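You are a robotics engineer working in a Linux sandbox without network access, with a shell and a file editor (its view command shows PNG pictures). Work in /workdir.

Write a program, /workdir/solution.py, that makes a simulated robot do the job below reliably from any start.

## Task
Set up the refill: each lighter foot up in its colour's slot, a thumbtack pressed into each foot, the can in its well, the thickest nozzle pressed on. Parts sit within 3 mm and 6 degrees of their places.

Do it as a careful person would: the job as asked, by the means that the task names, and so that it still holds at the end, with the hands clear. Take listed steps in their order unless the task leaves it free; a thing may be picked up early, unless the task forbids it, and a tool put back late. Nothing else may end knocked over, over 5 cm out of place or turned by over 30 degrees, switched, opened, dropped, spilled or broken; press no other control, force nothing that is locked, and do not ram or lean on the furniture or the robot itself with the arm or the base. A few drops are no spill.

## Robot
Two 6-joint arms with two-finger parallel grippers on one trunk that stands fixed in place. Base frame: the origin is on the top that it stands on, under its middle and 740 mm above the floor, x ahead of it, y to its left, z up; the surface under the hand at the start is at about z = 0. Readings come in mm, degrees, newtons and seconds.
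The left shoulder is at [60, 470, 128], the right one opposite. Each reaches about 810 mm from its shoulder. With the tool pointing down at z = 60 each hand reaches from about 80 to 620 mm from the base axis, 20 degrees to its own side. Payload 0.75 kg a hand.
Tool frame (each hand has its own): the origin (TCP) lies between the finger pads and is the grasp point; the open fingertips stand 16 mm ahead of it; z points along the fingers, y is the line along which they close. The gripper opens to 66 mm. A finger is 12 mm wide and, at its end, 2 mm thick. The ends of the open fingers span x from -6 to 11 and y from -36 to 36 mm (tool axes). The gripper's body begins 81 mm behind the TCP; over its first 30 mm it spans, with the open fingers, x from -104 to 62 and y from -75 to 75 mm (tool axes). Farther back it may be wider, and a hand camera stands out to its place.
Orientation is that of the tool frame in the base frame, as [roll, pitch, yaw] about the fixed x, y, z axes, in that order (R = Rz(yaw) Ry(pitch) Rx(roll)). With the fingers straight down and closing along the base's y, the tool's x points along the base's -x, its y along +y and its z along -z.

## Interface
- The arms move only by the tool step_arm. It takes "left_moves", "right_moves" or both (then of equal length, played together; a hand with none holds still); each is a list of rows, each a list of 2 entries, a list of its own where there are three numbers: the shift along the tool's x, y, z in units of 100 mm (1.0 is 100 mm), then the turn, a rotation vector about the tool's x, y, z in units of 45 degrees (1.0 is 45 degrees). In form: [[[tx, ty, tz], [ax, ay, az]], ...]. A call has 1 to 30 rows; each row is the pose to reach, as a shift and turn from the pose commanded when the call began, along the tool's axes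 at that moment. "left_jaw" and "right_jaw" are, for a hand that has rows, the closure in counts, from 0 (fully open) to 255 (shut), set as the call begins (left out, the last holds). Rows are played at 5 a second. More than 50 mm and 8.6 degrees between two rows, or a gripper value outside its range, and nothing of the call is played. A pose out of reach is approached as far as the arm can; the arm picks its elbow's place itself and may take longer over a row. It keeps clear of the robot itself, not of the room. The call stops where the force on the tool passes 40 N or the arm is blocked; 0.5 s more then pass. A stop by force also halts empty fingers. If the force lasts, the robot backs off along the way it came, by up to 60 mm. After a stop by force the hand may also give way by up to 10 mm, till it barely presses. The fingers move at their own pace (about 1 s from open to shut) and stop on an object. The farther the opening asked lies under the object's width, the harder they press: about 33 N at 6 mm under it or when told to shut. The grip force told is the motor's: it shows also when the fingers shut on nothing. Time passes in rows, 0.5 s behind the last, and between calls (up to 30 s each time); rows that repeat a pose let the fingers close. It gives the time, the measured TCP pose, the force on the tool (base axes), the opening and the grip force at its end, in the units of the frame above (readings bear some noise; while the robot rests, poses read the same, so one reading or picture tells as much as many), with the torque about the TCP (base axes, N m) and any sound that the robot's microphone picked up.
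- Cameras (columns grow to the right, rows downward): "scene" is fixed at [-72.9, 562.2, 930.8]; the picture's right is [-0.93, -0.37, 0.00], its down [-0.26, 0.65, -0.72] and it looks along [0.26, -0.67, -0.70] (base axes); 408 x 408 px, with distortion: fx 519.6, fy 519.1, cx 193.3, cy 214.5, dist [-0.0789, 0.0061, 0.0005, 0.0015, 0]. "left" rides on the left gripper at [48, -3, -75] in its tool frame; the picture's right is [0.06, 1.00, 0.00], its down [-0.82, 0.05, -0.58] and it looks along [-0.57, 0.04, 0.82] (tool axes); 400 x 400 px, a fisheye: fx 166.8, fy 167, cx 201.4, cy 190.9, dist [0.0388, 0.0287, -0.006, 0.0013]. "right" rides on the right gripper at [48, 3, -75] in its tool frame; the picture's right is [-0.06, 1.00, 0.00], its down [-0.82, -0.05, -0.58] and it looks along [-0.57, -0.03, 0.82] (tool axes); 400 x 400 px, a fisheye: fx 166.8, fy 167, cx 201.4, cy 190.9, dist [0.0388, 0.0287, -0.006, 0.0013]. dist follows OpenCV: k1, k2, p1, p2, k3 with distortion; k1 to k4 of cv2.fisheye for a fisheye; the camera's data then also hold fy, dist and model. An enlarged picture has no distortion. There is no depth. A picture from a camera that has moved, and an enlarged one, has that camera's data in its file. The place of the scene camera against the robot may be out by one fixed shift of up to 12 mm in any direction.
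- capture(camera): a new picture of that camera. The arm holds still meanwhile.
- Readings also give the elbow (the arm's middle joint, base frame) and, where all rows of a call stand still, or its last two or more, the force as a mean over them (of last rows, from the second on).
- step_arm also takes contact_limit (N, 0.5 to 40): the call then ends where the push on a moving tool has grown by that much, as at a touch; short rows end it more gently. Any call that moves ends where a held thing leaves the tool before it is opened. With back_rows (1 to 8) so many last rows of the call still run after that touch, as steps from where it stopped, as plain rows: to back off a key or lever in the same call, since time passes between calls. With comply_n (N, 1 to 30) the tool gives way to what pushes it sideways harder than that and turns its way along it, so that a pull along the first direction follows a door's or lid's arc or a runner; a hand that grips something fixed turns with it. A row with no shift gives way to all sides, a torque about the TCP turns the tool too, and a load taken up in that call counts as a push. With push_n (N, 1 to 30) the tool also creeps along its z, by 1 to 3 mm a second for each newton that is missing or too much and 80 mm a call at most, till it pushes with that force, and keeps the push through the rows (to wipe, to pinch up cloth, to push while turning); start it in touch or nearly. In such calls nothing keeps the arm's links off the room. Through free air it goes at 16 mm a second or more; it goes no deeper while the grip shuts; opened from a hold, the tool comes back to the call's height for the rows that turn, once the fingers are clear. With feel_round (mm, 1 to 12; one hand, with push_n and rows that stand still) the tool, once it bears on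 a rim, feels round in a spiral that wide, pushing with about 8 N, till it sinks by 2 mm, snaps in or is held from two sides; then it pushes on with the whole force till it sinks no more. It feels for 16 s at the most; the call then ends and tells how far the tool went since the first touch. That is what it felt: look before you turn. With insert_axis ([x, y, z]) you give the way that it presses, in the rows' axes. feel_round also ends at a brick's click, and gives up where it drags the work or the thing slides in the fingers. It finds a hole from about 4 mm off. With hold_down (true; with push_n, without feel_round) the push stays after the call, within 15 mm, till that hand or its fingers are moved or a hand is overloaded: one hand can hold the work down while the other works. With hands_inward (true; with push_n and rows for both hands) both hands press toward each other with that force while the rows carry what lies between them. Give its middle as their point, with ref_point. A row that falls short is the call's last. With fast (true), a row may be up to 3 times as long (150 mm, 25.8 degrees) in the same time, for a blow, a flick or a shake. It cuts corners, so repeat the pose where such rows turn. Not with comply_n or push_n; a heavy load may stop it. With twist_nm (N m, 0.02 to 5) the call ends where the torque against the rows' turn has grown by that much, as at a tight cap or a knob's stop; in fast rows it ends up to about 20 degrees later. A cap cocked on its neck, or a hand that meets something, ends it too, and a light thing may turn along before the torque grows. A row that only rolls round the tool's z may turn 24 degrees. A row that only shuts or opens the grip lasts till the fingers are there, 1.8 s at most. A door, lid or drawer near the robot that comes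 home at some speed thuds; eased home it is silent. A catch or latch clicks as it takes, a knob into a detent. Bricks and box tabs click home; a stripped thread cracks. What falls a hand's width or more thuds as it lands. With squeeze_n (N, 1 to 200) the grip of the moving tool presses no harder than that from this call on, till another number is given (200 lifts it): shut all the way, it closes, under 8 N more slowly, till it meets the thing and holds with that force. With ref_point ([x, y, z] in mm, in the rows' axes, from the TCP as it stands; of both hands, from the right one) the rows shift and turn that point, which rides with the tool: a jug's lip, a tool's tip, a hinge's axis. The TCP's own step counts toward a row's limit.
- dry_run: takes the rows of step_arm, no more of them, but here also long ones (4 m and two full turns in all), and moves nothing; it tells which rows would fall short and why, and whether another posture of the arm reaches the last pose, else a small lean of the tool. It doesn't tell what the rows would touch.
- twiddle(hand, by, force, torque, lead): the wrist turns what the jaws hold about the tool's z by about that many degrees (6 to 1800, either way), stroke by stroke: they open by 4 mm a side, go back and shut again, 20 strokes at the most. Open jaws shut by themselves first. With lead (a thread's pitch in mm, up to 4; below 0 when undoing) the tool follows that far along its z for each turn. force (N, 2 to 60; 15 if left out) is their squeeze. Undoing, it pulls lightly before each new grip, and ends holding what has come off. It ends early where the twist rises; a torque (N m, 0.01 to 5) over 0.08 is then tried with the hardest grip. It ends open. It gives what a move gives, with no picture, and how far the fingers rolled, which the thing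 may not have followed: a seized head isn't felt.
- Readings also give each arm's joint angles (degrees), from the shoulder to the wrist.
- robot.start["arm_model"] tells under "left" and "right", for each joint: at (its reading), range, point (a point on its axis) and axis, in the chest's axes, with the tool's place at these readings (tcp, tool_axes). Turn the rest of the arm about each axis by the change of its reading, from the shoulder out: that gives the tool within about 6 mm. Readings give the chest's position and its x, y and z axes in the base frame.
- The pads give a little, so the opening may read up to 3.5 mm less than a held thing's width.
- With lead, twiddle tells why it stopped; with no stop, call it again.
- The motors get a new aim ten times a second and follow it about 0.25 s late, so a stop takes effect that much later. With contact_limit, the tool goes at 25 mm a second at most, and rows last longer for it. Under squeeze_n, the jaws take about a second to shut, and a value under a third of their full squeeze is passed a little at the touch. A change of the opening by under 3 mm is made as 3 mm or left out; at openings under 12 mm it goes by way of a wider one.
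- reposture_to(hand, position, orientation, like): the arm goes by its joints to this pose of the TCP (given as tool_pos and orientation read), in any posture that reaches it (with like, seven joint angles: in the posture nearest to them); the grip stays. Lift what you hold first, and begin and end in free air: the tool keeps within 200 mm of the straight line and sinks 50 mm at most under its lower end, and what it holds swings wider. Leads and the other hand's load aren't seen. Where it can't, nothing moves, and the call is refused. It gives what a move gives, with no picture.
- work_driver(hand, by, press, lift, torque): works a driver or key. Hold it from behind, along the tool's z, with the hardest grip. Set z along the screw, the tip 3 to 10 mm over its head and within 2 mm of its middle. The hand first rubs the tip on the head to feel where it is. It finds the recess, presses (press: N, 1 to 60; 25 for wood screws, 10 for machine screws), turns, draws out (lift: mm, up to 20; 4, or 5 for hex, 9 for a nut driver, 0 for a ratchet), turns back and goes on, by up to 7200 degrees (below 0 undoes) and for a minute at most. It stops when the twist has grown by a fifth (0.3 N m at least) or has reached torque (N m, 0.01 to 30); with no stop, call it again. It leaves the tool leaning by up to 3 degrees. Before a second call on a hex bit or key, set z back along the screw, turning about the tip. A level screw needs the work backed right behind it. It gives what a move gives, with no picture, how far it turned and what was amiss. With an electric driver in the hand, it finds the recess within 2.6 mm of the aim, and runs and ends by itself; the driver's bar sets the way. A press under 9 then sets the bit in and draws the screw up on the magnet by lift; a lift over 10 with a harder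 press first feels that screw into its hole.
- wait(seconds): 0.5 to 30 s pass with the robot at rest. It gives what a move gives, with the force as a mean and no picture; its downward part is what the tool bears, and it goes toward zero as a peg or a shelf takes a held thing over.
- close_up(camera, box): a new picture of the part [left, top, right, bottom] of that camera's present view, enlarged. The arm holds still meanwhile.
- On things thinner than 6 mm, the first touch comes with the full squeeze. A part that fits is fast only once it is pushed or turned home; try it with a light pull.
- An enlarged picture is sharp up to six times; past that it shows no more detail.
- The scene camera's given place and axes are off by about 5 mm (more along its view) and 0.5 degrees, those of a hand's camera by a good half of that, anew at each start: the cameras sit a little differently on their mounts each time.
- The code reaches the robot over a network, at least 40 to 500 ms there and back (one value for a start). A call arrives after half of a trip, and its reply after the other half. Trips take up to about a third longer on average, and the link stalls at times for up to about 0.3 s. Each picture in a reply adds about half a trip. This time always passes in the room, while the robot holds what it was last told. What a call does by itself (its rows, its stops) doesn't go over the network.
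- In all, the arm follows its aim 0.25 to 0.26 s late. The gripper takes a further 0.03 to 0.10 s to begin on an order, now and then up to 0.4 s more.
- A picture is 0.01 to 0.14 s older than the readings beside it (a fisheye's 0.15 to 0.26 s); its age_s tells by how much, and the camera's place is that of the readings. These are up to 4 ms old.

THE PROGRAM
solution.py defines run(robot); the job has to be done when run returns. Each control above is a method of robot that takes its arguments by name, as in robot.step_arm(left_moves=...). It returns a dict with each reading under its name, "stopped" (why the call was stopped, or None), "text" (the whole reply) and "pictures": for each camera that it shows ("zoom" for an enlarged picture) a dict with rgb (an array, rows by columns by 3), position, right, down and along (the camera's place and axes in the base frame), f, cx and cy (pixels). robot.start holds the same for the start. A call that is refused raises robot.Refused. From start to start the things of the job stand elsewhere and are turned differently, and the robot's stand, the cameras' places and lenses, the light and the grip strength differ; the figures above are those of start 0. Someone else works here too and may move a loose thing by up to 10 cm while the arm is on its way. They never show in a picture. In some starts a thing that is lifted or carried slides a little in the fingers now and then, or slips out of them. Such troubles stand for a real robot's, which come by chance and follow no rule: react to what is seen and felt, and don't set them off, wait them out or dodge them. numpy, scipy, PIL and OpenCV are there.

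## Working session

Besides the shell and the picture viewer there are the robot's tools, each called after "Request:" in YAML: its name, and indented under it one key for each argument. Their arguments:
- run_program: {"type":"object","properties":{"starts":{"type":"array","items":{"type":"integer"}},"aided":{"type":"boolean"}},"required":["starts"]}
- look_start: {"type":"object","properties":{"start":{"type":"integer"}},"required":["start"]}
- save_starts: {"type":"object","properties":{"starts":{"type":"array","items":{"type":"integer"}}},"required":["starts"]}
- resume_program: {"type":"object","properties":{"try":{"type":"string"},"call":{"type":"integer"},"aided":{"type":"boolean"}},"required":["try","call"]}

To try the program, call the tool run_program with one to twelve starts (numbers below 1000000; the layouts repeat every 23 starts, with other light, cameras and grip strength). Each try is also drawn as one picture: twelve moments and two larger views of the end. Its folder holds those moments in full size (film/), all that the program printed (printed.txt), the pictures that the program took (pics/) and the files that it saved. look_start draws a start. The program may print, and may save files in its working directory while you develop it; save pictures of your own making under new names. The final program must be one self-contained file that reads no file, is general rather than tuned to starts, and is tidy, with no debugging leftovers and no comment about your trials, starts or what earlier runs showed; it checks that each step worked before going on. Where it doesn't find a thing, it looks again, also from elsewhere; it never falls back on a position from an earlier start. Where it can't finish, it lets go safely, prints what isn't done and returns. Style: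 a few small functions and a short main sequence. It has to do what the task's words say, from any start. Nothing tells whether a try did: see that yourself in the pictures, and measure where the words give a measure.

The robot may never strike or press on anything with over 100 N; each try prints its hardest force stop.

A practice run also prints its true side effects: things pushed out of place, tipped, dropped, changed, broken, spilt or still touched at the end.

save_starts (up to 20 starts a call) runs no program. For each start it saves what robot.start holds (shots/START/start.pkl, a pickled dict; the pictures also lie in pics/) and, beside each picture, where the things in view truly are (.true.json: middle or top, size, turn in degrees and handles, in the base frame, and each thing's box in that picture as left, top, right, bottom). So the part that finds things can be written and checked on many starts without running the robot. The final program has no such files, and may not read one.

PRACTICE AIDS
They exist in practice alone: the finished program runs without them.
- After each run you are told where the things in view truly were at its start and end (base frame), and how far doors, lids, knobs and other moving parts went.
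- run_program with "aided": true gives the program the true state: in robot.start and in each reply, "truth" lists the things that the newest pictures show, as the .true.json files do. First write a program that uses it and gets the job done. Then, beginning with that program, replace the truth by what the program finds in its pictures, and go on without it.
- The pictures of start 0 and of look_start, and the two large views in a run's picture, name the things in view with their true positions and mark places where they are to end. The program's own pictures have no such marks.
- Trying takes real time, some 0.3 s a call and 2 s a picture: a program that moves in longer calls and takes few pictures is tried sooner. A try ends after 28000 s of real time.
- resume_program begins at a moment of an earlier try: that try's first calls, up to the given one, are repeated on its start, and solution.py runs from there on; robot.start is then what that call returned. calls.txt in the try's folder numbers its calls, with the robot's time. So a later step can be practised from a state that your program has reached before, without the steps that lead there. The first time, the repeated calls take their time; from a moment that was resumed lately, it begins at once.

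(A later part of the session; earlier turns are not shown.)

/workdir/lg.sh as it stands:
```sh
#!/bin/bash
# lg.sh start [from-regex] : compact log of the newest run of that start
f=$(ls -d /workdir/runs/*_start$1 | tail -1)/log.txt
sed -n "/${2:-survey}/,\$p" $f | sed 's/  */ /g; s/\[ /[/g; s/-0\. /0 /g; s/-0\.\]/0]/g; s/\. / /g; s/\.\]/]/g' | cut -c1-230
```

Request:
run_program:
  starts: [1,4,5,7,8,10]

```text
start 1: the program ran to its end; ended at 2719 s after 1635 calls; force stops 0; side effects: none; picture: runs/036_start1/film.png
truly, at the start (base frame, mm): empty lighter middle [199.0, -361.0, 7.0], turned -25.0 degrees; empty lighter middle [286.0, -357.0, 7.0], turned -6.0 degrees; empty lighter middle [422.0, -429.0, 7.0], turned -3.0 degrees; small gas can middle [424.0, -152.0, 70.0], turned -13.0 degrees; thumbtack middle [266.0, -7.0, 4.0], turned -141.0 degrees; thumbtack middle [213.0, -46.0, 4.0], turned -86.0 degrees; burner tube middle [335.0, 295.0, 104.0], turned -90.0 degrees; wind shield middle [335.0, 295.0, 109.0], turned -90.0 degrees; scrap tray middle [265.0, 455.0, 9.0], turned -90.0 degrees; bench burner middle [335.0, 295.0, 38.0], turned -90.0 degrees; burner leaflet middle [614.0, 325.0, 133.0], turned -90.0 degrees; thin adapter nozzle middle [245.0, -270.0, 20.0], turned -90.0 degrees; refill leaflet middle [613.0, -229.0, 133.0], turned -87.0 degrees; middling adapter nozzle middle [245.0, -190.0, 20.0], turned -90.0 degrees; sooty jet middle [295.0, 165.0, 21.0], turned -90.0 degrees; new jet middle [255.0, 165.0, 21.0], turned -90.0 degrees
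truly, at the end (base frame, mm): empty lighter middle [361.0, -125.0, 47.0], turned 90.0 degrees; empty lighter middle [361.0, -175.0, 47.0], turned 91.0 degrees; empty lighter middle [361.0, -75.0, 47.0], turned 92.0 degrees; small gas can middle [356.0, -240.0, 76.0], turned -13.0 degrees; thumbtack middle [361.0, -125.0, 89.0], turned 157.0 degrees; thumbtack middle [348.0, -79.0, 47.0], turned -15.0 degrees; thumbtack middle [361.0, -175.0, 89.0], turned -178.0 degrees; thick adapter nozzle middle [356.0, -240.0, 146.0], turned 35.0 degrees; burner tube middle [335.0, 295.0, 104.0], turned -90.0 degrees; wind shield middle [335.0, 295.0, 109.0], turned -90.0 degrees; scrap tray middle [265.0, 455.0, 9.0], turned -90.0 degrees; bench burner middle [335.0, 295.0, 38.0], turned -90.0 degrees; burner leaflet middle [614.0, 325.0, 133.0], turned -90.0 degrees; thin adapter nozzle middle [245.0, -270.0, 20.0], turned -90.0 degrees; refill leaflet middle [613.0, -229.0, 133.0], turned -87.0 degrees; middling adapter nozzle middle [245.0, -190.0, 20.0], turned -90.0 degrees

start 4: the program ran to its end; ended at 2570 s after 1404 calls; force stops 2, the hardest at 46 N; side effects: none; picture: runs/036_start4/film.png
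truly, at the start (base frame, mm): empty lighter middle [193.0, -343.0, 7.0], turned -25.0 degrees; empty lighter middle [269.0, -424.0, 7.0], turned -1.0 degrees; empty lighter middle [357.0, -397.0, 7.0], turned -2.0 degrees; small gas can middle [279.0, -23.0, 70.0], turned -4.0 degrees; thumbtack middle [169.0, -27.0, 4.0], turned -147.0 degrees; thumbtack middle [291.0, -106.0, 4.0], turned -103.0 degrees; thumbtack middle [312.0, 39.0, 4.0], turned 29.0 degrees; burner tube middle [335.0, 295.0, 104.0], turned -90.0 degrees; wind shield middle [335.0, 295.0, 109.0], turned -90.0 degrees; scrap tray middle [265.0, 455.0, 9.0], turned -90.0 degrees; bench burner middle [335.0, 295.0, 38.0], turned -90.0 degrees; burner leaflet middle [614.0, 325.0, 133.0], turned -90.0 degrees; sooty jet middle [295.0, 165.0, 21.0], turned -90.0 degrees; new jet middle [255.0, 165.0, 21.0], turned -90.0 degrees; refill leaflet middle [587.0, -188.0, 133.0], turned -81.0 degrees; light switch rocker middle [736.0, -500.0, 453.0], turned to 7.0 degrees (shut -7.0, open 7.0)
truly, at the end (base frame, mm): empty lighter middle [361.0, -125.0, 47.0], turned 91.0 degrees; empty lighter middle [361.0, -175.0, 47.0], turned 90.0 degrees; empty lighter middle [361.0, -75.0, 47.0], turned 90.0 degrees; small gas can middle [355.0, -240.0, 76.0], turned -7.0 degrees; thumbtack middle [361.0, -175.0, 89.0], turned 131.0 degrees; thumbtack middle [361.0, -75.0, 90.0], turned -165.0 degrees; thumbtack middle [361.0, -125.0, 89.0], turned -166.0 degrees; thick adapter nozzle middle [355.0, -240.0, 146.0], turned -145.0 degrees; burner tube middle [335.0, 295.0, 104.0], turned -90.0 degrees; wind shield middle [335.0, 295.0, 109.0], turned -90.0 degrees; scrap tray middle [265.0, 455.0, 9.0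], turned -90.0 degrees; bench burner middle [335.0, 295.0, 38.0], turned -90.0 degrees; burner leaflet middle [614.0, 325.0, 133.0], turned -90.0 degrees; sooty jet middle [295.0, 165.0, 21.0], turned -90.0 degrees; new jet middle [255.0, 165.0, 21.0], turned -90.0 degrees; refill leaflet middle [587.0, -188.0, 133.0], turned -81.0 degrees
truly, parts that move: light switch rocker turns from -7 (shut) to 7 (open) degrees: 7 at the start, 7 to 7 on the way, 7 at the end

start 5: the program ran to its end; ended at 3158 s after 1810 calls; force stops 1, the hardest at 40 N; side effects: none; picture: runs/036_start5/film.png
truly, at the start (base frame, mm): empty lighter middle [171.0, -347.0, 7.0], turned -2.0 degrees; empty lighter middle [305.0, -470.0, 7.0], turned 23.0 degrees; empty lighter middle [381.0, -383.0, 7.0], turned -25.0 degrees; small gas can middle [290.0, -332.0, 70.0], turned -120.0 degrees; thumbtack middle [194.0, -38.0, 4.0], turned -58.0 degrees; scrap tray middle [265.0, 405.0, 9.0], turned -90.0 degrees; burner tube middle [335.0, 245.0, 104.0], turned -90.0 degrees; wind shield middle [335.0, 245.0, 109.0], turned -90.0 degrees; bench burner middle [335.0, 245.0, 38.0], turned -90.0 degrees; burner leaflet middle [614.0, 275.0, 133.0], turned -90.0 degrees; refill leaflet middle [536.0, -328.0, 133.0], turned -91.0 degrees; sooty jet middle [295.0, 115.0, 21.0], turned -90.0 degrees; new jet middle [255.0, 115.0, 21.0], turned -90.0 degrees
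truly, at the end (base frame, mm): empty lighter middle [361.0, -175.0, 47.0], turned 90.0 degrees; empty lighter middle [361.0, -225.0, 47.0], turned 90.0 degrees; empty lighter middle [361.0, -125.0, 47.0], turned 90.0 degrees; small gas can middle [356.0, -290.0, 76.0], turned -120.0 degrees; thick adapter nozzle middle [356.0, -290.0, 146.0], turned -108.0 degrees; scrap tray middle [265.0, 405.0, 9.0], turned -90.0 degrees; burner tube middle [335.0, 245.0, 104.0], turned -90.0 degrees; wind shield middle [335.0, 245.0, 109.0], turned -90.0 degrees; bench burner middle [335.0, 245.0, 38.0], turned -90.0 degrees; burner leaflet middle [614.0, 275.0, 133.0], turned -90.0 degrees; refill leaflet middle [536.0, -328.0, 133.0], turned -91.0 degrees; sooty jet middle [295.0, 115.0, 21.0], turned -90.0 degrees; new jet middle [255.0, 115.0, 21.0], turned -90.0 degrees
truly, parts that move: light switch rocker turns from -7 (shut) to 7 (open) degrees: 7 at the start, 7 to 7 on the way, 7 at the end

start 7: the program ran to its end; ended at 1990 s after 1110 calls; force stops 0; side effects: none; picture: runs/036_start7/film.png
truly, at the start (base frame, mm): empty lighter middle [144.0, -311.0, 7.0], turned 7.0 degrees; empty lighter middle [284.0, -353.0, 7.0], turned -28.0 degrees; empty lighter middle [380.0, -365.0, 7.0], turned -11.0 degrees; small gas can middle [411.0, -127.0, 70.0], turned 45.0 degrees; thumbtack middle [151.0, -111.0, 4.0], turned -80.0 degrees; thumbtack middle [205.0, -366.0, 4.0], turned 37.0 degrees; thick adapter nozzle middle [177.0, -200.0, 6.0], turned 50.0 degrees; burner tube middle [335.0, 295.0, 104.0], turned -90.0 degrees; wind shield middle [335.0, 295.0, 109.0], turned -90.0 degrees; scrap tray middle [265.0, 455.0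, 9.0], turned -90.0 degrees; bench burner middle [335.0, 295.0, 38.0], turned -90.0 degrees; burner leaflet middle [614.0, 325.0, 133.0], turned -90.0 degrees; sooty jet middle [295.0, 165.0, 21.0], turned -90.0 degrees; new jet middle [255.0, 165.0, 21.0], turned -90.0 degrees
truly, at the end (base frame, mm): empty lighter middle [361.0, -125.0, 47.0], turned 90.0 degrees; empty lighter middle [361.0, -175.0, 47.0], turned 90.0 degrees; empty lighter middle [361.0, -74.0, 47.0], turned 93.0 degrees; small gas can middle [355.0, -240.0, 76.0], turned 45.0 degrees; thumbtack middle [361.0, -74.0, 89.0], turned -166.0 degrees; thick adapter nozzle middle [355.0, -240.0, 146.0], turned 65.0 degrees; burner tube middle [335.0, 295.0, 104.0], turned -90.0 degrees; wind shield middle [335.0, 295.0, 109.0], turned -90.0 degrees; scrap tray middle [265.0, 455.0, 9.0], turned -90.0 degrees; bench burner middle [335.0, 295.0, 38.0], turned -90.0 degrees; burner leaflet middle [614.0, 325.0, 133.0], turned -90.0 degrees; sooty jet middle [295.0, 165.0, 21.0], turned -90.0 degrees; new jet middle [255.0, 165.0, 21.0], turned -90.0 degrees
truly, parts that move: light switch rocker turns from -7 (shut) to 7 (open) degrees: 7 at the start, 7 to 7 on the way, 7 at the end

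start 8: the program ran to its end; ended at 2595 s after 1568 calls; force stops 0; side effects: none; picture: runs/036_start8/film.png
truly, at the start (base frame, mm): empty lighter middle [168.0, -326.0, 7.0], turned 16.0 degrees; empty lighter middle [256.0, -386.0, 7.0], turned -24.0 degrees; empty lighter middle [370.0, -418.0, 7.0], turned -21.0 degrees; small gas can middle [357.0, 91.0, 70.0], turned -80.0 degrees; thumbtack middle [439.0, -174.0, 4.0], turned -84.0 degrees; thumbtack middle [282.0, 1.0, 4.0], turned 52.0 degrees; burner tube middle [335.0, 295.0, 104.0], turned -90.0 degrees; wind shield middle [335.0, 295.0, 109.0], turned -90.0 degrees; scrap tray middle [265.0, 455.0, 9.0], turned -90.0 degrees; bench burner middle [335.0, 295.0, 38.0], turned -90.0 degrees; burner leaflet middle [614.0, 325.0, 133.0], turned -90.0 degrees; refill leaflet middle [581.0, -310.0, 133.0], turned -92.0 degrees; sooty jet middle [295.0, 165.0, 21.0], turned -90.0 degrees; new jet middle [255.0, 165.0, 21.0], turned -90.0 degrees
truly, at the end (base frame, mm): empty lighter middle [361.0, -125.0, 47.0], turned 90.0 degrees; empty lighter middle [361.0, -175.0, 47.0], turned 90.0 degrees; empty lighter middle [361.0, -74.0, 47.0], turned 92.0 degrees; small gas can middle [355.0, -240.0, 76.0], turned -83.0 degrees; thumbtack middle [361.0, -125.0, 89.0], turned -166.0 degrees; thumbtack middle [435.0, -116.0, 5.0], turned -119.0 degrees; thumbtack middle [361.0, -175.0, 89.0], turned -76.0 degrees; thick adapter nozzle middle [355.0, -240.0, 146.0], turned 7.0 degrees; burner tube middle [335.0, 295.0, 104.0], turned -90.0 degrees; wind shield middle [335.0, 295.0, 109.0], turned -90.0 degrees; scrap tray middle [265.0, 455.0, 9.0], turned -90.0 degrees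; bench burner middle [335.0, 295.0, 38.0], turned -90.0 degrees; burner leaflet middle [614.0, 325.0, 133.0], turned -90.0 degrees; refill leaflet middle [581.0, -310.0, 133.0], turned -92.0 degrees; sooty jet middle [295.0, 165.0, 21.0], turned -90.0 degrees; new jet middle [255.0, 165.0, 21.0], turned -90.0 degrees

start 10: the program ran to its end; ended at 3201 s after 1650 calls; force stops 0; side effects: none; picture: runs/036_start10/film.png
truly, at the start (base frame, mm): empty lighter middle [158.0, -277.0, 7.0], turned 24.0 degrees; empty lighter middle [297.0, -405.0, 7.0], turned 7.0 degrees; empty lighter middle [375.0, -430.0, 7.0], turned 2.0 degrees; small gas can middle [279.0, 35.0, 70.0], turned 125.0 degrees; burner tube middle [335.0, 295.0, 104.0], turned -90.0 degrees; wind shield middle [335.0, 295.0, 109.0], turned -90.0 degrees; scrap tray middle [265.0, 455.0, 9.0], turned -90.0 degrees; bench burner middle [335.0, 295.0, 38.0], turned -90.0 degrees; burner leaflet middle [614.0, 325.0, 133.0], turned -90.0 degrees; sooty jet middle [295.0, 165.0, 21.0], turned -90.0 degrees; new jet middle [255.0, 165.0, 21.0], turned -90.0 degrees
truly, at the end (base frame, mm): empty lighter middle [361.0, -125.0, 47.0], turned 90.0 degrees; empty lighter middle [361.0, -175.0, 47.0], turned 90.0 degrees; empty lighter middle [361.0, -75.0, 47.0], turned 92.0 degrees; small gas can middle [355.0, -240.0, 76.0], turned 124.0 degrees; thumbtack middle [361.0, -175.0, 90.0], turned 45.0 degrees; thumbtack middle [361.0, -125.0, 89.0], turned 165.0 degrees; thick adapter nozzle middle [355.0, -240.0, 146.0], turned 94.0 degrees; sooty jet middle [295.0, 165.0, 21.0], turned -90.0 degrees; new jet middle [255.0, 165.0, 21.0], turned -90.0 degrees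; refill leaflet middle [597.0, -137.0, 133.0], turned -88.0 degrees; burner tube middle [335.0, 295.0, 104.0], turned -90.0 degrees; wind shield middle [335.0, 295.0, 109.0], turned -90.0 degrees; bench burner middle [335.0, 295.0, 38.0], turned -90.0 degrees; burner leaflet middle [614.0, 325.0, 133.0], turned -90.0 degrees
truly, parts that move: light switch rocker turns from -7 (shut) to 7 (open) degrees: 7 at the start, 7 to 7 on the way, 7 at the end
return self.call("step_arm", **self.rows(steps), **options)["stopped"]
           ~~~~~~~~~^^^^^^^^^^^^^^^^^^^^^^^^^^^^^^^^^^^^^^^^^^^
  File "solution.py", line 1478, in call
    if r['time_s']>CAP[0]: raise RuntimeError('cap')
                           ^^^^^^^^^^^^^^^^^^^^^^^^^
RuntimeError: cap
```

```bash
cd /workdir && for s in 1 4 5 7 8 10; do echo "== $s"; ./lg.sh $s | grep -E "PRINT|\*\*|end real|install" | grep -v "None snap" | cut -c1-150; done
```

```text
== 1
 86 #57 install purple lighter
 319 #194 install yellow lighter
 559 #331 install red lighter
 725 #422 install tack purple lighter
 782 #449 PRINT At the green thumbtack on the purple lighter: the green thumbtack on the purple lighter isn't in the hand.
1042 #605 ** right snap [9 -9.5 105.5] [3.6 2.5 13.1]
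1070 #625 install tack yellow lighter
1264 #725 ** right snap [5.7 44.5 105.1] [0.7 3.8 14.3]
1292 #742 install tack red lighter
1594 #905 PRINT At the green thumbtack on the red lighter: the green thumbtack on the red lighter isn't in its place.
1878 #1093 PRINT At the green thumbtack on the red lighter: the green thumbtack on the red lighter is nowhere to be seen.
1878 #1093 install blue can
2064 #1196 install black nozzle
2290 #1319 ** right snap [3.2 -73.9 162.2] [-0.1 0.1 22.3]
2400 #1405 install tack red lighter
2626 #1563 PRINT At the green thumbtack on the red lighter: the green thumbtack on the red lighter is nowhere to be seen.
2719 #1635 PRINT Not done: ['green thumbtack on the red lighter']
2719 #1635 end real 3210 cpu 102
== 4
 101 #62 install purple lighter
 131 #79 PRINT At the purple lighter: the blue can isn't as it was.
 388 #220 install yellow lighter
 629 #355 install red lighter
 819 #453 install tack purple lighter
1092 #600 ** right snap [10.3 -8.8 106.6] [1 1.6 18.6]
1120 #618 install tack yellow lighter
1418 #766 ** right snap [5.2 44.2 106.3] [2.4 2.8 14.2]
1449 #784 install tack red lighter
1819 #986 ** right snap [8.8 90.3 105.6] [0.6 0.6 13.7]
1846 #1004 install blue can
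2039 #1111 install black nozzle
2160 #1173 ** right stopped in row 2 (right hand): the force on the tool passed its limit at 46 N (the readings are from after the stop); None [-25.1 
2160 #1173 PRINT At the black nozzle on the blue can: the right arm was stopped: stopped in row 2 (right hand): the force on the tool passed its limit
2189 #1193 ** right stopped in row 1 (right hand): the force on the tool passed its limit at 41 N (the readings are from after the stop); None [-26.6 
2422 #1303 ** right snap [4.9 -74.2 162.9] [2.6 1.6 19.9]
2570 #1404 PRINT Not done: []
2570 #1404 end real 3171 cpu 113
== 5
 83 #59 install purple lighter
 348 #207 install yellow lighter
 589 #348 install red lighter
 764 #447 install tack purple lighter
 959 #551 ** right snap [5.9 -4.3 106.5] [-1 1.5 27.2]
 991 #571 install tack yellow lighter
1141 #635 PRINT At the green thumbtack on the yellow lighter: the green thumbtack on the yellow lighter doesn't go in.
1254 #691 PRINT At the green thumbtack on the yellow lighter: the yellow lighter isn't in its place.
1351 #743 PRINT At the green thumbtack on the yellow lighter: the yellow lighter isn't in its place.
1419 #784 ** right stopped in row 1 (right hand): the force on the tool passed its limit at 40 N (the readings are from after the stop); None [-30.1 -
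1448 #798 PRINT At the green thumbtack on the yellow lighter: the yellow lighter isn't in its place.
1546 #852 PRINT At the green thumbtack on the yellow lighter: the yellow lighter isn't in its place.
1645 #906 PRINT At the green thumbtack on the yellow lighter: the yellow lighter isn't in its place.
1645 #906 install tack red lighter
1921 #1065 ** right snap [9.4 91 105.9] [1.6 -0.4 13.7]
1945 #1081 install blue can
2119 #1183 install black nozzle
2325 #1292 ** right snap [4.7 -72.7 162.9] [1.3 0.7 19.6]
2454 #1391 install yellow lighter
2630 #1492 ** right stopped in row 5 (right hand): it sank and bears again, or is held from two sides; None [0.1 41.4 77.8] [0.2 -2.6 0.9]
2711 #1532 install tack yellow lighter
2763 #1558 PRINT At the green thumbtack on the yellow lighter: the green thumbtack on the yellow lighter isn't in the hand.
3022 #1710 ** right snap [10 40.9 105.9] [2.5 3.9 17.7]
3158 #1810 PRINT Not done: []
3158 #1810 end real 3929 cpu 140
== 7
 96 #62 install purple lighter
 254 #150 ** right stopped in row 5 (right hand): it sank and bears again, or is held from two sides; None [-2.2 -9.4 76.5] [-1 0.2 0 ]
 338 #190 install yellow lighter
 612 #334 install red lighter
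 717 #383 ** right stopped in row 5 (right hand): it sank and bears again, or is held from two sides; None [-0.4 90.1 79 ] [-1.6 -1 0.9]
 800 #427 install tack purple lighter
 972 #522 ** right snap [10.5 -10.8 105.3] [3.5 1.8 14 ]
1000 #540 install tack yellow lighter
1192 #641 ** right snap [6.4 42.5 105 ] [3.5 2.2 13.9]
1222 #659 install tack red lighter
1491 #804 ** right snap [10.4 89.7 106.4] [3.1 2.9 14.7]
1519 #822 install blue can
1688 #920 install black nozzle
1847 #1009 ** right snap [4 -75.1 160.9] [0.7 0.8 20.7]
1990 #1110 PRINT Not done: []
1990 #1110 end real 2398 cpu 76
== 8
 83 #58 install purple lighter
 393 #251 install yellow lighter
 523 #356 PRINT At the yellow lighter: the right hand has no free way to [-304 -52 86].
 669 #442 install red lighter
 859 #542 install tack purple lighter
 973 #606 ** right stopped in row 6 (right hand): the held thing left the tool; thud [-193.2 27.7 159.2] [0.5 -1.2 -0.2]
 973 #606 PRINT At the green thumbtack on the purple lighter: the right arm was stopped: stopped in row 6 (right hand): the held thing left the tool; 
1250 #769 ** right snap [5.3 -6.3 105.4] [3.1 2.1 14.7]
1280 #787 install tack yellow lighter
1664 #1016 ** right snap [10.2 40.7 105.7] [5.6 5.4 13.5]
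1688 #1032 install tack red lighter
1728 #1050 PRINT At the green thumbtack on the red lighter: the green thumbtack on the red lighter isn't as it was.
1865 #1128 PRINT At the green thumbtack on the red lighter: the green thumbtack on the red lighter can't be gripped.
1886 #1137 PRINT At the green thumbtack on the red lighter: the green thumbtack on the red lighter can't be gripped.
1906 #1146 PRINT At the green thumbtack on the red lighter: the green thumbtack on the red lighter can't be gripped.
1926 #1154 PRINT At the green thumbtack on the red lighter: the green thumbtack on the red lighter can't be gripped.
1947 #1163 PRINT At the green thumbtack on the red lighter: the green thumbtack on the red lighter can't be gripped.
1947 #1163 install blue can
2117 #1262 install black nozzle
2277 #1356 ** right snap [3.7 -74.1 161.4] [-0.6 -0.1 24.6]
2384 #1442 install tack red lighter
2412 #1455 PRINT At the green thumbtack on the red lighter: the green thumbtack on the red lighter can't be gripped.
2431 #1464 PRINT At the green thumbtack on the red lighter: the green thumbtack on the red lighter can't be gripped.
2451 #1473 PRINT At the green thumbtack on the red lighter: the green thumbtack on the red lighter can't be gripped.
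2470 #1482 PRINT At the green thumbtack on the red lighter: the green thumbtack on the red lighter can't be gripped.
2489 #1491 PRINT At the green thumbtack on the red lighter: the green thumbtack on the red lighter can't be gripped.
2507 #1499 PRINT At the green thumbtack on the red lighter: the green thumbtack on the red lighter can't be gripped.
2595 #1568 PRINT Not done: ['green thumbtack on the red lighter']
2595 #1568 end real 3101 cpu 171
== 10
 90 #61 install purple lighter
 346 #209 install yellow lighter
 538 #313 install red lighter
 720 #412 install tack purple lighter
 767 #436 PRINT At the green thumbtack on the purple lighter: the green thumbtack on the purple lighter isn't in the hand.
 940 #531 ** right stopped in row 16 (right hand): the held thing left the tool; thud [-111.5 -98.4 133.7] [-0.9 -1.7 -1.1]
 940 #531 PRINT At the green thumbtack on the purple lighter: the right arm was stopped: stopped in row 16 (right hand): the held thing left the tool;
1477 #840 ** right snap [9.3 -9.4 108.5] [3.7 4.2 13.6]
1503 #857 install tack yellow lighter
1627 #921 ** right stopped in row 19 (right hand): the held thing left the tool; thud [9.2 -80.2 150.9] [-0.4 -1.5 -1 ]
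1627 #921 PRINT At the green thumbtack on the yellow lighter: the right arm was stopped: stopped in row 19 (right hand): the held thing left the tool;
1968 #1120 ** right snap [9.4 40.6 107.3] [2 2.1 13.7]
1994 #1137 install tack red lighter
2066 #1168 PRINT At the green thumbtack on the red lighter: there is no free place for the green thumbtack on the red lighter.
2090 #1170 PRINT At the green thumbtack on the red lighter: there is no free place for the green thumbtack on the red lighter.
2113 #1172 PRINT At the green thumbtack on the red lighter: there is no free place for the green thumbtack on the red lighter.
2137 #1174 PRINT At the green thumbtack on the red lighter: there is no free place for the green thumbtack on the red lighter.
2161 #1176 PRINT At the green thumbtack on the red lighter: there is no free place for the green thumbtack on the red lighter.
2184 #1178 PRINT At the green thumbtack on the red lighter: there is no free place for the green thumbtack on the red lighter.
2184 #1178 install blue can
2209 #1180 PRINT At the blue can: there is no free place for the green thumbtack on the red lighter.
2232 #1182 PRINT At the blue can: there is no free place for the green thumbtack on the red lighter.
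2254 #1184 PRINT At the blue can: there is no free place for the green thumbtack on the red lighter.
2278 #1186 PRINT At the blue can: there is no free place for the green thumbtack on the red lighter.
2302 #1188 PRINT At the blue can: there is no free place for the green thumbtack on the red lighter.
2326 #1190 PRINT At the blue can: there is no free place for the green thumbtack on the red lighter.
2351 #1192 PRINT At the end: there is no free place for the green thumbtack on the red lighter.
2418 #1216 ** right stopped in row 8 (left hand): the held thing left the tool; thud [4.7 89 158.3] [-4.1 -5.3 -2.4]
2434 #1232 install red lighter
2517 #1271 install tack red lighter
2670 #1355 PRINT At the green thumbtack on the red lighter: the green thumbtack on the red lighter can't be gripped.
2695 #1364 PRINT At the green thumbtack on the red lighter: the green thumbtack on the red lighter can't be gripped.
2719 #1373 PRINT At the green thumbtack on the red lighter: the green thumbtack on the red lighter can't be gripped.
2743 #1382 PRINT At the green thumbtack on the red lighter: the green thumbtack on the red lighter can't be gripped.
2768 #1391 PRINT At the green thumbtack on the red lighter: the green thumbtack on the red lighter can't be gripped.
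2792 #1400 PRINT At the green thumbtack on the red lighter: the green thumbtack on the red lighter can't be gripped.
2792 #1400 install blue can
2949 #1492 install black nozzle
3098 #1579 ** right snap [3.8 -73.9 162.8] [0.3 1.7 23.6]
 r=f(*a,**k)
 return self.call("step_arm", **self.rows(steps), **options)["stopped"]
3201 #1650 end real 4005 cpu 445
```

```bash
cd /workdir && ./lg.sh 1 "install tack red" | head -70
```

```text
1292 #742 install tack red lighter
1310 #751 spot@73 ['[84.3 -177.4 4.4] down13 0.92']
1310 #752 clear_away tack red lighter False
1316 #755 pick tack red lighter <right open24>
1322 #759 refit@74 thumbta [84.7 -177.5 4.4] down14 0.93 moved [0.4 -0.1 0 ] dz0.0
1322 #759 spot@75 ['[84.7 -177.5 4.4] down14 0.93']
1346 #767 close_in 5 [0.6 0.1 0.8] [0.1 -0.1 0 ]
1351 #770 grip 8.0/21N/6 8.0/21N/6
1353 #771 = None [79 -179 18] head14 lean10 roll0 w8.0
1353 #771 spare_place tack red lighter <right open24>
1353 #773 = [20 -198 4.5] down90 
1367 #784 push 11.5:3(0.5,1.6) 9.1:4(-0.1,1.2) 6.9:4(-0.9,1.0) 4.3:3 3.3:4 1.6:4 -0.3:7 lat [-0.4 -1.6] F [-2.6 -0.7 7.4] w 8.0
1378 #793 spot@76 ['[20.1 -200.6 4.4] down89 0.91']
1378 #794 pick tack red lighter <right open24>
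1391 #799 refit@77 thumbta [20.9 -199.8 4.4] down90 0.92 moved [0.8 0.8 0 ] dz0.0
1391 #799 spot@78 ['[20.9 -199.8 4.4] down90 0.92']
1406 #805 close_in 3 [-0.3 0.5 0.1] [-0.3 -0.1 -0.1]
1415 #808 grip 19.2/5N/13 6.0/34N/9
1416 #809 = None [21 -215 14] head90 lean40 roll180 w6.0
1416 #809 insert tack red lighter
1439 #820 refit@79 lighter [6.8 90.6 86.9] tilt[0.1 0 ] yaw1 0.92 moved [0.1 -0.4 -1.2] dz-1.0
1439 #822 refit@81 thumbta [2.1 92.2 107.7] tilt[-3.5 0 ] yaw1 0.83 moved [-5.2 0.3 -1.8] dz-0.2
1454 #826 close_in 4 [0.3 -0.2 0.3] [-0.1 0.1 0 ]
1454 #828 refit@83 thumbta [2.7 90.9 99.7] tilt[12.4 -2.3] yaw0 0.81 moved [-3.8 0.1 0.6] dz0.4
1479 #834 close_in 6 [0.1 0.1 -0.1] [0.2 -0.1 -0.2]
1479 #836 refit@85 thumbta [10.8 90.2 100.2] tilt[-7.3 2.2] yaw0 0.56 moved [4.2 -0.3 0.6] dz0.5
1504 #842 close_in 6 [0.3 0 -0.8] [0 -0.1 0.2]
1504 #844 refit@87 thumbta [11.9 90.6 99.7] tilt[1.8 -0.2] yaw-0 0.74 moved [5.4 -0.1 -0.5] dz0.8
1540 #852 close_in 8 [0.2 -0.3 0.8] [0.1 -0.1 0.1]
1547 #859 push 9.1:4(0.1,0.6) 7.0:4(-0.2,0.8) 6.9:4(0.3,1.4) 6.6:6 6.5:7 6.2:9 6.2:10 lat [0.4 1.4] F [-1.3 2.2 9.9] w 6.0
1556 #868 push 5.3:10(0.1,1.3) 2.6:9(-1.6,0.6) 1.2:8(-2.7,0.6) -1.6:7 -3.0:8 -3.1:9 -3.3:12 -3.4:12 -3.5:14 lat [-0.7 2.1] F [-6.4 1.1 13.5] w 6.0
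1567 #879 inspect tack red lighter
1577 #889 refit@89 thumbta [6.3 88.7 98.6] tilt[0.8 -0.3] yaw-0 0.18 moved [-0.4 -2.3 14 ] dz-5.1
1585 #897 refit@91 thumbta [6.4 88.6 98.5] tilt[0.1 2.5] yaw0 0.17 moved [-0.3 -2.4 13.9] dz-6.0
1594 #905 refit@93 thumbta [5 87.9 93.3] tilt[-3 -7.7] yaw-0 0.08 moved [-1.7 -3.1 8.8] dz-4.8
1594 #905 !! the green thumbtack on the red lighter isn't in its place
1594 #905 PRINT At the green thumbtack on the red lighter: the green thumbtack on the red lighter isn't in its place.
1612 #914 spot@95 []
1612 #914 survey 0 0 0 0
1696 #968 spot@96 ['[-260.4 -38.8 127.3] tilt[0 0] yaw-0 0.93']
1700 #972 refit@97 can [-261 -38.9 127.3] tilt[0 0] yaw0 0.96 moved [-0.7 0 0 ] dz0.0
1700 #972 = None 
 green thumbtack on the red lighter: 
 blue can: [-261 -38.9 127.3] tilt[0 0] yaw0
 black nozzle on the blue can: [-74.7 -337 0 ] tilt[0 0] yaw-0 | [10.6 -58.8 9.8] down-11 | [-111.4 -124.4 3.8] down-171
1700 #972 survey -50 60 0 15
1783 #1028 spot@98 ['[-260.2 -39 127.3] tilt[0 0] yaw0 0.93']
1787 #1032 refit@99 can [-261.1 -38.7 127.3] tilt[0 0] yaw0 0.97 moved [-0.9 0.3 0 ] dz0.0
1787 #1032 = None 
 green thumbtack on the red lighter: 
 blue can: [-261.1 -38.7 127.3] tilt[0 0] yaw0
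 black nozzle on the blue can: [-74.8 -337.4 0 ] tilt[0 0] yaw0 | [10.1 -59.6 9.8] down-16 | [28.1 -116.9 3.8] down4
1787 #1032 survey 40 -60 0 30
1874 #1089 spot@100 ['[-260.3 -39.1 127.3] tilt[0 0] yaw0 0.94']
1878 #1093 refit@101 can [-261.1 -38.6 127.3] tilt[0 0] yaw0 0.96 moved [-0.8 0.5 0 ] dz0.0
1878 #1093 = None 
 green thumbtack on the red lighter: 
 blue can: [-261.1 -38.6 127.3] tilt[0 0] yaw0
 black nozzle on the blue can: [-73.9 -335.8 0 ] tilt[0 0] yaw-0 | [-0.6 -55.3 9.8] down161 | [-111.8 -123.9 3.8] down-174
1878 #1093 PRINT At the green thumbtack on the red lighter: the green thumbtack on the red lighter is nowhere to be seen.
1878 #1093 install blue can
1886 #1099 spot@102 ['[-260.6 -39.1 127.3] tilt[0 0] yaw-0 0.93']
1890 #1103 refit@103 can [-261.2 -38.9 127.3] tilt[0 0] yaw-0 0.97 moved [-0.7 0.2 0 ] dz0.0
1890 #1104 pick blue can <right open54>
1895 #1108 refit@104 can [-261 -39 127.3] tilt[0 0] yaw-0 1.07 moved [0.3 -0.1 0 ] dz0.0
1909 #1114 close_in 3 [-0.3 -0.1 -0.8] [-0.1 0.1 0 ]
1915 #1117 grip 38.4/7N/3 37.6/31N/1
1916 #1118 = None [-258 -39 113] head-0 lean0 roll0 w37.6
1916 #1118 insert blue can
1935 #1129 refit@105 can [-0.4 -73.4 180.6] tilt[0.2 -0.5] yaw0 0.86 moved [-1.4 0 1.2] dz-1.1
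```

```bash
cd /workdir && rm -f tmp/a.png; python sh.py 1 81-92 && cat sh.py
```

```text
# sh.py rundir a-b c d ... -> tmp/a.png
import sys,glob,os
from off import *
def rundir(s): return sorted(glob.glob(f'runs/*_start{s}'))[-1] if '/' not in s else s
if __name__=='__main__':
    S=pickle.load(open(rundir(sys.argv[1])+'/shots.pkl','rb'));I=[]
    for a in sys.argv[2:]:
        p=a.split('-');I+=range(int(p[0]),int(p[-1])+1)
    ims=[cv2.imdecode(S[i],1) for i in I if i<len(S)];n=len(ims)
    cols=4 if n<=12 else 6 if n<=24 else 8
    save('tmp/a.png',tile(ims,min(cols,n),{4:360,6:250,8:190}[cols]))
```

View /workdir/tmp/a.png

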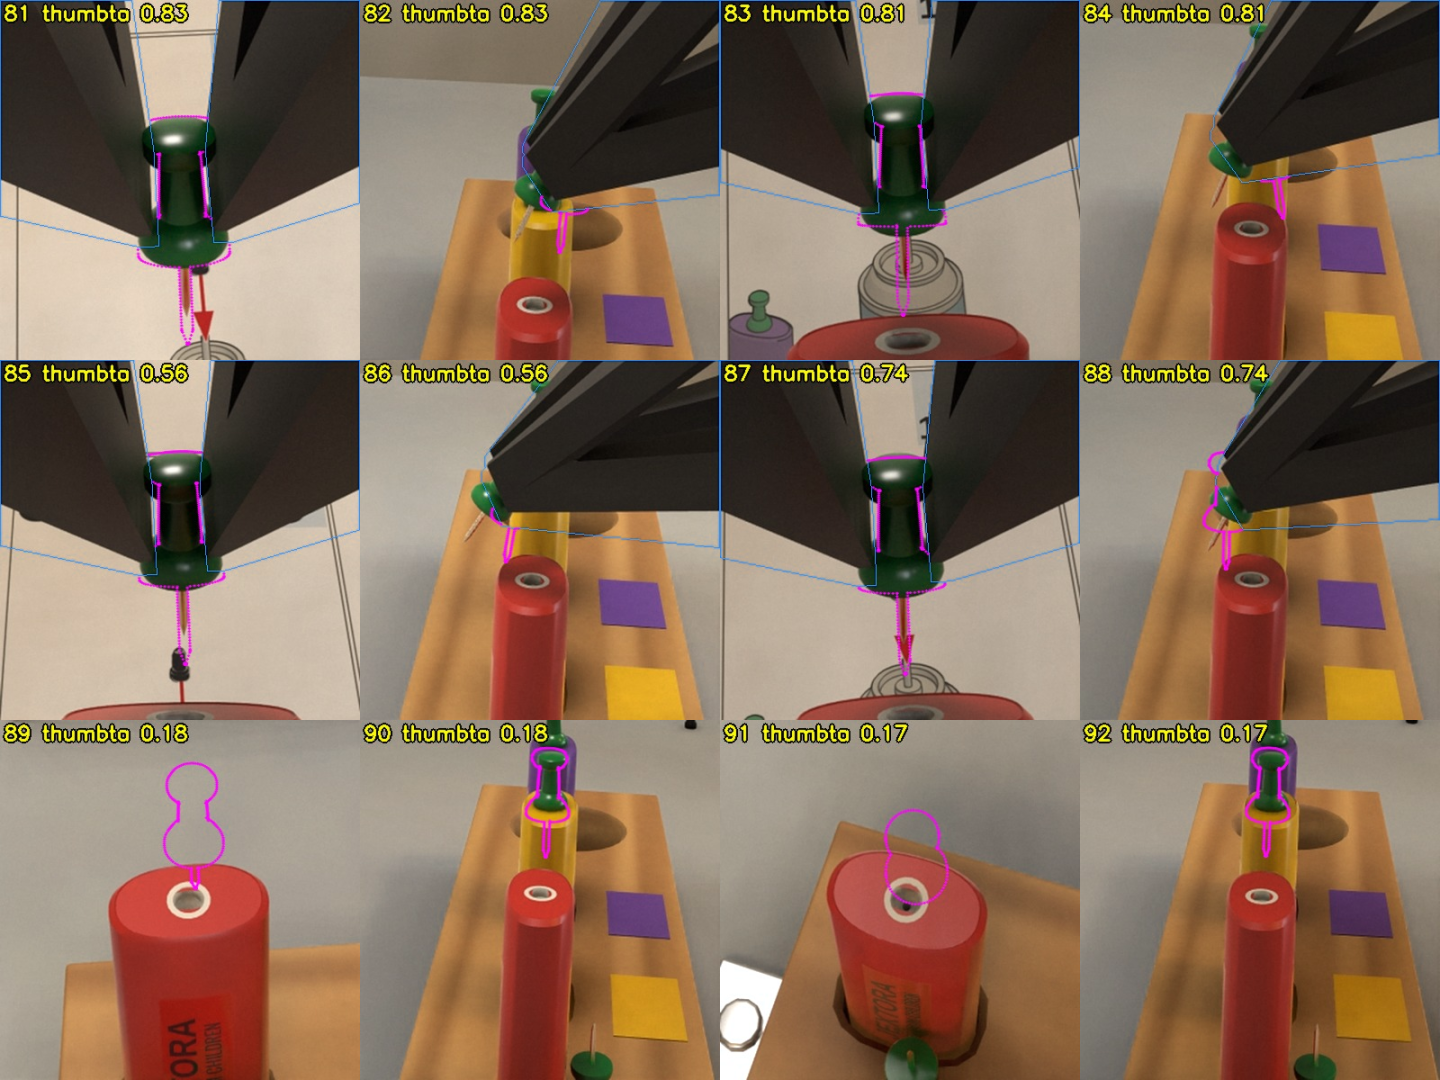

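```bash
cd /workdir && ./lg.sh 8 "install tack purple" | grep -v "refit@\|close_in" | head -64; echo; ./lg.sh 8 | grep -B12 -A3 "no free way" | head -24
```

```text
 859 #542 install tack purple lighter
 876 #551 spot@45 ['[-71.5 164.9 4.4] down-53 0.90']
 876 #552 clear_away tack purple lighter False
 882 #555 pick tack purple lighter <right open24>
 893 #560 spot@47 ['[-71.7 164.9 4.4] down-53 0.95']
 912 #569 grip 8.4/9N/7 8.4/9N/6
 914 #570 = None [-77 172 18] head127 lean10 roll0 w8.4
 914 #570 spare_place tack purple lighter <right open24>
 914 #572 = [-178.6 41.4 4.5] down45 
 933 #582 push 8.6:3(0.2,-0.1) 5.8:3(0.3,0.5) 4.0:2(0.1,-0.1) 1.9:3 0.9:4 -0.8:7 lat [0.4 -0.3] F [-0.7 -0.2 6.8] w 8.4
 943 #590 spot@48 ['[-178 41 4.4] down47 0.93']
 943 #591 pick tack purple lighter <right open24>
 948 #595 spot@50 ['[-177.6 41.2 4.4] down47 0.94']
 968 #604 grip 8.1/14N/7 8.1/14N/6
 970 #605 = None [-188 30 14] head47 lean40 roll180 w8.1
 970 #605 insert tack purple lighter
 973 #606 ** right stopped in row 6 (right hand): the held thing left the tool; thud [-193.2 27.7 159.2] [0.5 -1.2 -0.2]
 973 #606 !! the right arm was stopped: stopped in row 6 (right hand): the held thing left the tool; the commanded pose is now the measured one
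 973 #606 PRINT At the green thumbtack on the purple lighter: the right arm was stopped: stopped in row 6 (right hand): the held thing left the tool; the commanded pose is now the measured one.
 982 #613 spot@51 []
 982 #613 survey 0 0 0 0
1096 #676 spot@52 ['[-197 159 127.3] tilt[0 0] yaw-0 0.87']
1100 #680 = None 
 green thumbtack on the purple lighter: [-208.9 23.2 4.4] down34 | [98.3 -83.5 4.4] down50 | [94.5 -11.6 4.4] down-11
 green thumbtack on the yellow lighter: [98.3 -83.5 4.4] down50 | [94.5 -11.6 4.4] down-11
 green thumbtack on the red lighter: [94.5 -11.6 4.4] down-11
 blue can: [-199.2 157.7 127.3] tilt[0 0] yaw0
 black nozzle on the blue can: [5.6 -143.7 0 ] tilt[0 0] yaw-0 | [4.9 -58 9.8] down147 | [-103.2 -126.1 3.8] down-1
1107 #684 spot@54 ['[-208 23 4.4] down34 0.94']
1107 #685 pick tack purple lighter <right open24>
1128 #693 spot@56 ['[-207 23.4 4.4] down34 0.94']
1145 #701 grip 7.8/21N/7 7.8/20N/6
1147 #702 = None [-220 15 14] head34 lean40 roll180 w7.8
1147 #702 insert tack purple lighter
1190 #727 push 9.2:2(0.4,-0.6) 8.3:5(0.7,0.1) 7.3:6(1.1,0.5) 6.7:8 6.3:8 6.2:9 lat [1 0.6] F [0.9 0.3 8.9] w 7.8
1194 #731 push 5.3:10(0.8,1.0) 4.9:11(0.2,0.8) 4.6:12(-0.0,0.8) 4.4:13 lat [0.1 0.6] F [-1 0.7 13.1] w 7.8
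1202 #738 inspect tack purple lighter
1211 #747 = False 
1211 #747 settle tack purple lighter
1241 #759 grip 6.1/23N/3 6.1/24N/4
1250 #769 ** right snap [5.3 -6.3 105.4] [3.1 2.1 14.7]
1250 #769 push 1.6:6(-1.0,-0.4) 1.6:6(-0.9,-0.3) 1.6:8(-0.1,0.3) 1.6:10 1.5:13 1.1:14 1.0:16 0.3:18 0.1:18 -2.9:15 lat [-0.6 -0.4] F [3.1 2.1 14.7] w 6.1
1258 #776 inspect tack purple lighter
1280 #787 = True 
1280 #787 install tack yellow lighter
1300 #797 spot@67 ['[90.5 -93.9 4.4] down-128 0.93']
1300 #798 clear_away tack yellow lighter False
1307 #801 pick tack yellow lighter <right open24>
1318 #806 spot@69 ['[90.7 -94 4.4] down-127 0.95']
1337 #815 grip 8.1/19N/4 8.1/20N/5
1339 #816 = None [92 -92 17] head53 lean10 roll180 w8.1
1339 #816 spare_place tack yellow lighter <right open24>
1339 #818 = [41.4 -178.6 4.5] down45 
1358 #830 push 7.0:3(-0.7,-0.5) 5.7:3(-0.8,-0.4) 3.3:2(-0.8,-0.1) 2.2:4 0.7:3 -0.4:2 -0.5:9 lat [-0.2 0.3] F [-0.4 0.2 9 ] w 8.1
1369 #840 spot@70 ['[39.8 -180 4.4] down42 0.92']
1369 #841 pick tack yellow lighter <right open24>
1383 #846 spot@72 ['[40.2 -179.8 4.4] down43 0.94']
1404 #855 grip 8.4/5N/7 8.4/5N/7
1406 #856 = None [29 -190 16] head43 lean20 roll180 w8.4
1406 #856 insert tack yellow lighter
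1451 #885 push 7.8:3(-1.0,0.3) 7.0:4(-1.0,1.0) 6.6:5(-0.9,1.1) 6.3:5 5.9:5 5.3:7 3.5:6 1.5:7 0.0:7 -1.5:8 -1.7:9 lat [1.4 -1.6] F [-0.9 -3.9 9.3] w 8.4
1455 #888 inspect tack yellow lighter
1467 #898 = False 
1467 #898 settle tack yellow lighter

 416 #281 pick yellow lighter <right open40>
 426 #286 refit@20 lighter [-176 -199.8 6.9] down106 0.98 moved [0.5 0 0 ] dz0.0
 426 #286 spot@21 ['[-176 -199.8 6.9] down106 0.98']
 436 #291 close_in 2 [-0.1 0.9 -0.3] [0.3 -0.1 0.1]
 445 #294 grip 37.7/4N/13 24.1/33N/12
 447 #295 = None [-182 -178 15] head-74 lean30 roll180 w24.1
 447 #295 spare_place yellow lighter <right open40>
 447 #297 refused right [-272 -120 8] head-0 lean40 roll180
 447 #299 = [-268.6 -91.4 6.9] down-45 
 500 #344 push 7.6:4(0.2,0.2) 5.5:3(0.4,-0.0) 3.8:3(0.7,0.2) 2.7:3 1.6:4 1.5:4 1.3:2 1.2:2 1.5:3 1.4:3 1.1:3 1.1:3 1.0:2 0.8:2 0.8:3 0.7:3 0.7:3 0.7:2 0.7:3 0.7:4 0.7:3 0.7:4 0.7:3 0.6:3 0.6:4 0.6:4 0.6:3 0.6:3 0.6:4 0.6:4 0.6:3 0
 511 #352 spot@22 ['[-267.9 -93.1 6.9] down-45 0.99']
 511 #353 pick yellow lighter <right open40>
 523 #356 !! the right hand has no free way to [-304 -52 86]
 523 #356 PRINT At the yellow lighter: the right hand has no free way to [-304 -52 86].
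 531 #362 spot@23 ['[-268.1 -93 6.9] down-45 0.98']
 531 #363 pick yellow lighter <right open40>
 536 #367 refit@24 lighter [-267.6 -93.4 6.9] down-45 0.97 moved [0.5 -0.5 0 ] dz0.0
```

```bash
cd /workdir && for s in 1 4 5 7 8 10; do echo "== $s"; ./lg.sh $s | grep -E "grip [0-9]" | sed 's/.*grip//' | tr '\n' '|'; echo; done
```

```text
== 1
 38.4/7N/3 37.6/31N/9| 38.4/4N/17 24.0/33N/9| 14.0/6N/5 13.6/33N/6| 33.2/4N/17 24.0/33N/18| 37.6/5N/18 24.0/33N/16| 14.0/6N/5 13.6/33N/2| 24.8/6N/8 24.0/31N/9| 14.0/7N/2 13.6/32N/2| 9.6/4N/10 0.0/23N/7| 8.0/13N/6 8.0/13N/5| 6.4/11N/6 6.4/11N/7| 8.0/22N/7 8.0/22N/6| 6.8/5N/5 6.8/6N/5| 8.0/21N/6 8.0/21N/6| 19.2/5N/13 6.0/34N/9| 38.4/7N/3 37.6/31N/1| 38.4/7N/3 37.6/31N/3| 4.4/8N/2 4.0/33N/2| 4.4/8N/4 4.0/33N/4|
== 4
 38.4/7N/5 37.6/32N/5| 38.5/6N/34 23.8/33N/28| 14.2/7N/3 13.7/31N/5| 24.8/8N/17 24.1/30N/18| 35.5/6N/32 24.1/33N/29| 14.2/7N/4 13.7/33N/6| 38.4/7N/23 24.0/33N/21| 14.2/6N/1 13.7/33N/7| 8.2/12N/6 8.2/11N/6| 21.0/6N/28 7.8/33N/22| 6.8/5N/5 6.6/5N/4| 7.9/22N/6 7.9/23N/6| 8.2/8N/4 7.6/33N/4| 6.9/7N/7 6.9/6N/7| 7.2/24N/6 7.0/24N/6| 22.5/5N/28 7.6/33N/22| 7.9/17N/0 7.9/17N/1| 8.2/9N/2 7.6/33N/2| 38.5/6N/4 37.8/31N/3| 38.4/7N/4 37.8/31N/4| 17.8/7N/19 6.5/33N/16| 22.9/1N/2 4.2/32N/5| 4.6/9N/6 4.0/33N/6|
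== 5
 38.2/8N/4 37.6/32N/3| 38.2/5N/18 23.8/33N/17| 14.2/7N/3 13.7/30N/3| 25.9/4N/13 24.0/33N/14| 38.5/6N/26 23.8/33N/26| 14.2/6N/2 13.7/33N/1| 34.4/5N/19 23.8/33N/17| 14.2/7N/3 13.7/33N/2| 8.2/6N/4 8.2/5N/4| 6.3/16N/3 6.3/15N/4| 6.1/25N/5 6.0/25N/5| 21.8/4N/23 7.6/33N/19| 21.4/4N/25 7.6/33N/23| 25.1/2N/8 7.6/33N/2| 19.3/7N/24 7.6/33N/24| 25.3/3N/31 7.6/33N/21| 7.9/18N/5 7.9/18N/5| 23.1/6N/27 7.8/33N/25| 6.3/15N/5 6.3/16N/5| 38.4/6N/2 37.8/31N/-0| 38.4/6N/4 37.8/31N/6| 4.8/4N/5 4.8/4N/4| 4.6/8N/0 3.9/33N/-0| 38.1/6N/23 23.8/33N/21| 14.2/8N/2 13.7/31N/1| 22.8/7N/24 0.0/26N/22| 19.5/4N/21 7.8/33N/17| 6.5/6N/2 6.5/6N/3|
== 7
 38.6/6N/5 37.8/22N/5| 32.9/4N/17 24.3/24N/14| 14.2/5N/3 13.9/23N/1| 37.6/6N/16 24.1/24N/18| 39.1/4N/16 24.1/25N/16| 14.2/6N/4 13.9/23N/4| 24.9/4N/5 24.1/23N/6| 14.2/7N/5 13.9/23N/5| 17.7/4N/16 7.8/24N/15| 6.7/8N/4 6.7/8N/5| 23.0/4N/12 8.0/24N/12| 7.0/7N/1 7.0/7N/1| 25.8/4N/7 21.3/24N/7| 21.3/4N/13 8.0/24N/12| 6.3/19N/6 6.3/20N/7| 38.4/4N/4 37.8/22N/4| 38.4/7N/6 37.8/24N/3| 4.6/7N/4 4.0/24N/7| 4.6/8N/3 4.0/24N/3|
== 8
 38.3/6N/5 37.7/31N/4| 24.6/6N/5 23.8/31N/5| 37.7/5N/17 23.8/33N/16| 14.2/6N/4 13.6/33N/7| 37.7/4N/13 24.1/33N/12| 37.4/4N/13 23.8/33N/14| 14.2/9N/5 13.6/32N/5| 27.8/4N/10 23.8/33N/10| 14.2/7N/2 13.6/33N/2| 8.4/9N/7 8.4/9N/6| 8.1/14N/7 8.1/14N/6| 7.8/21N/7 7.8/20N/6| 6.1/23N/3 6.1/24N/4| 8.1/19N/4 8.1/20N/5| 8.4/5N/7 8.4/5N/7| 3.8/6N/2 3.8/33N/4| 7.8/20N/6 7.8/19N/6| 6.7/6N/4 6.7/6N/4| 38.3/6N/4 37.7/31N/4| 38.3/7N/1 37.7/31N/2| 4.6/8N/2 3.8/33N/2| 4.6/7N/3 3.8/33N/4|
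== 10
 38.5/7N/6 38.0/28N/3| 38.2/6N/25 24.1/29N/21| 14.2/6N/7 13.7/29N/7| 24.5/8N/4 23.9/28N/1| 14.2/6N/6 13.7/29N/5| 35.3/5N/20 23.9/29N/19| 14.0/8N/2 13.7/28N/4| 1.1/5N/9 0.0/23N/10| 18.7/4N/12 7.4/29N/9| 15.3/6N/18 7.7/29N/18| 22.1/5N/18 7.7/29N/17| 7.9/16N/5 7.9/17N/4| 7.9/17N/3 7.9/17N/4| 6.5/17N/6 6.5/17N/7| 22.9/6N/14 7.9/29N/12| 20.5/4N/17 7.6/29N/16| 17.6/6N/15 7.7/29N/14| 21.4/5N/24 7.7/29N/18| 6.5/15N/5 6.5/15N/5| 8.5/5N/2 8.5/6N/2| 14.2/5N/4 13.7/28N/2| 38.7/5N/2 38.0/27N/3| 38.5/5N/4 38.0/27N/4| 4.5/8N/5 4.0/29N/6| 4.7/7N/6 4.0/29N/6|
```

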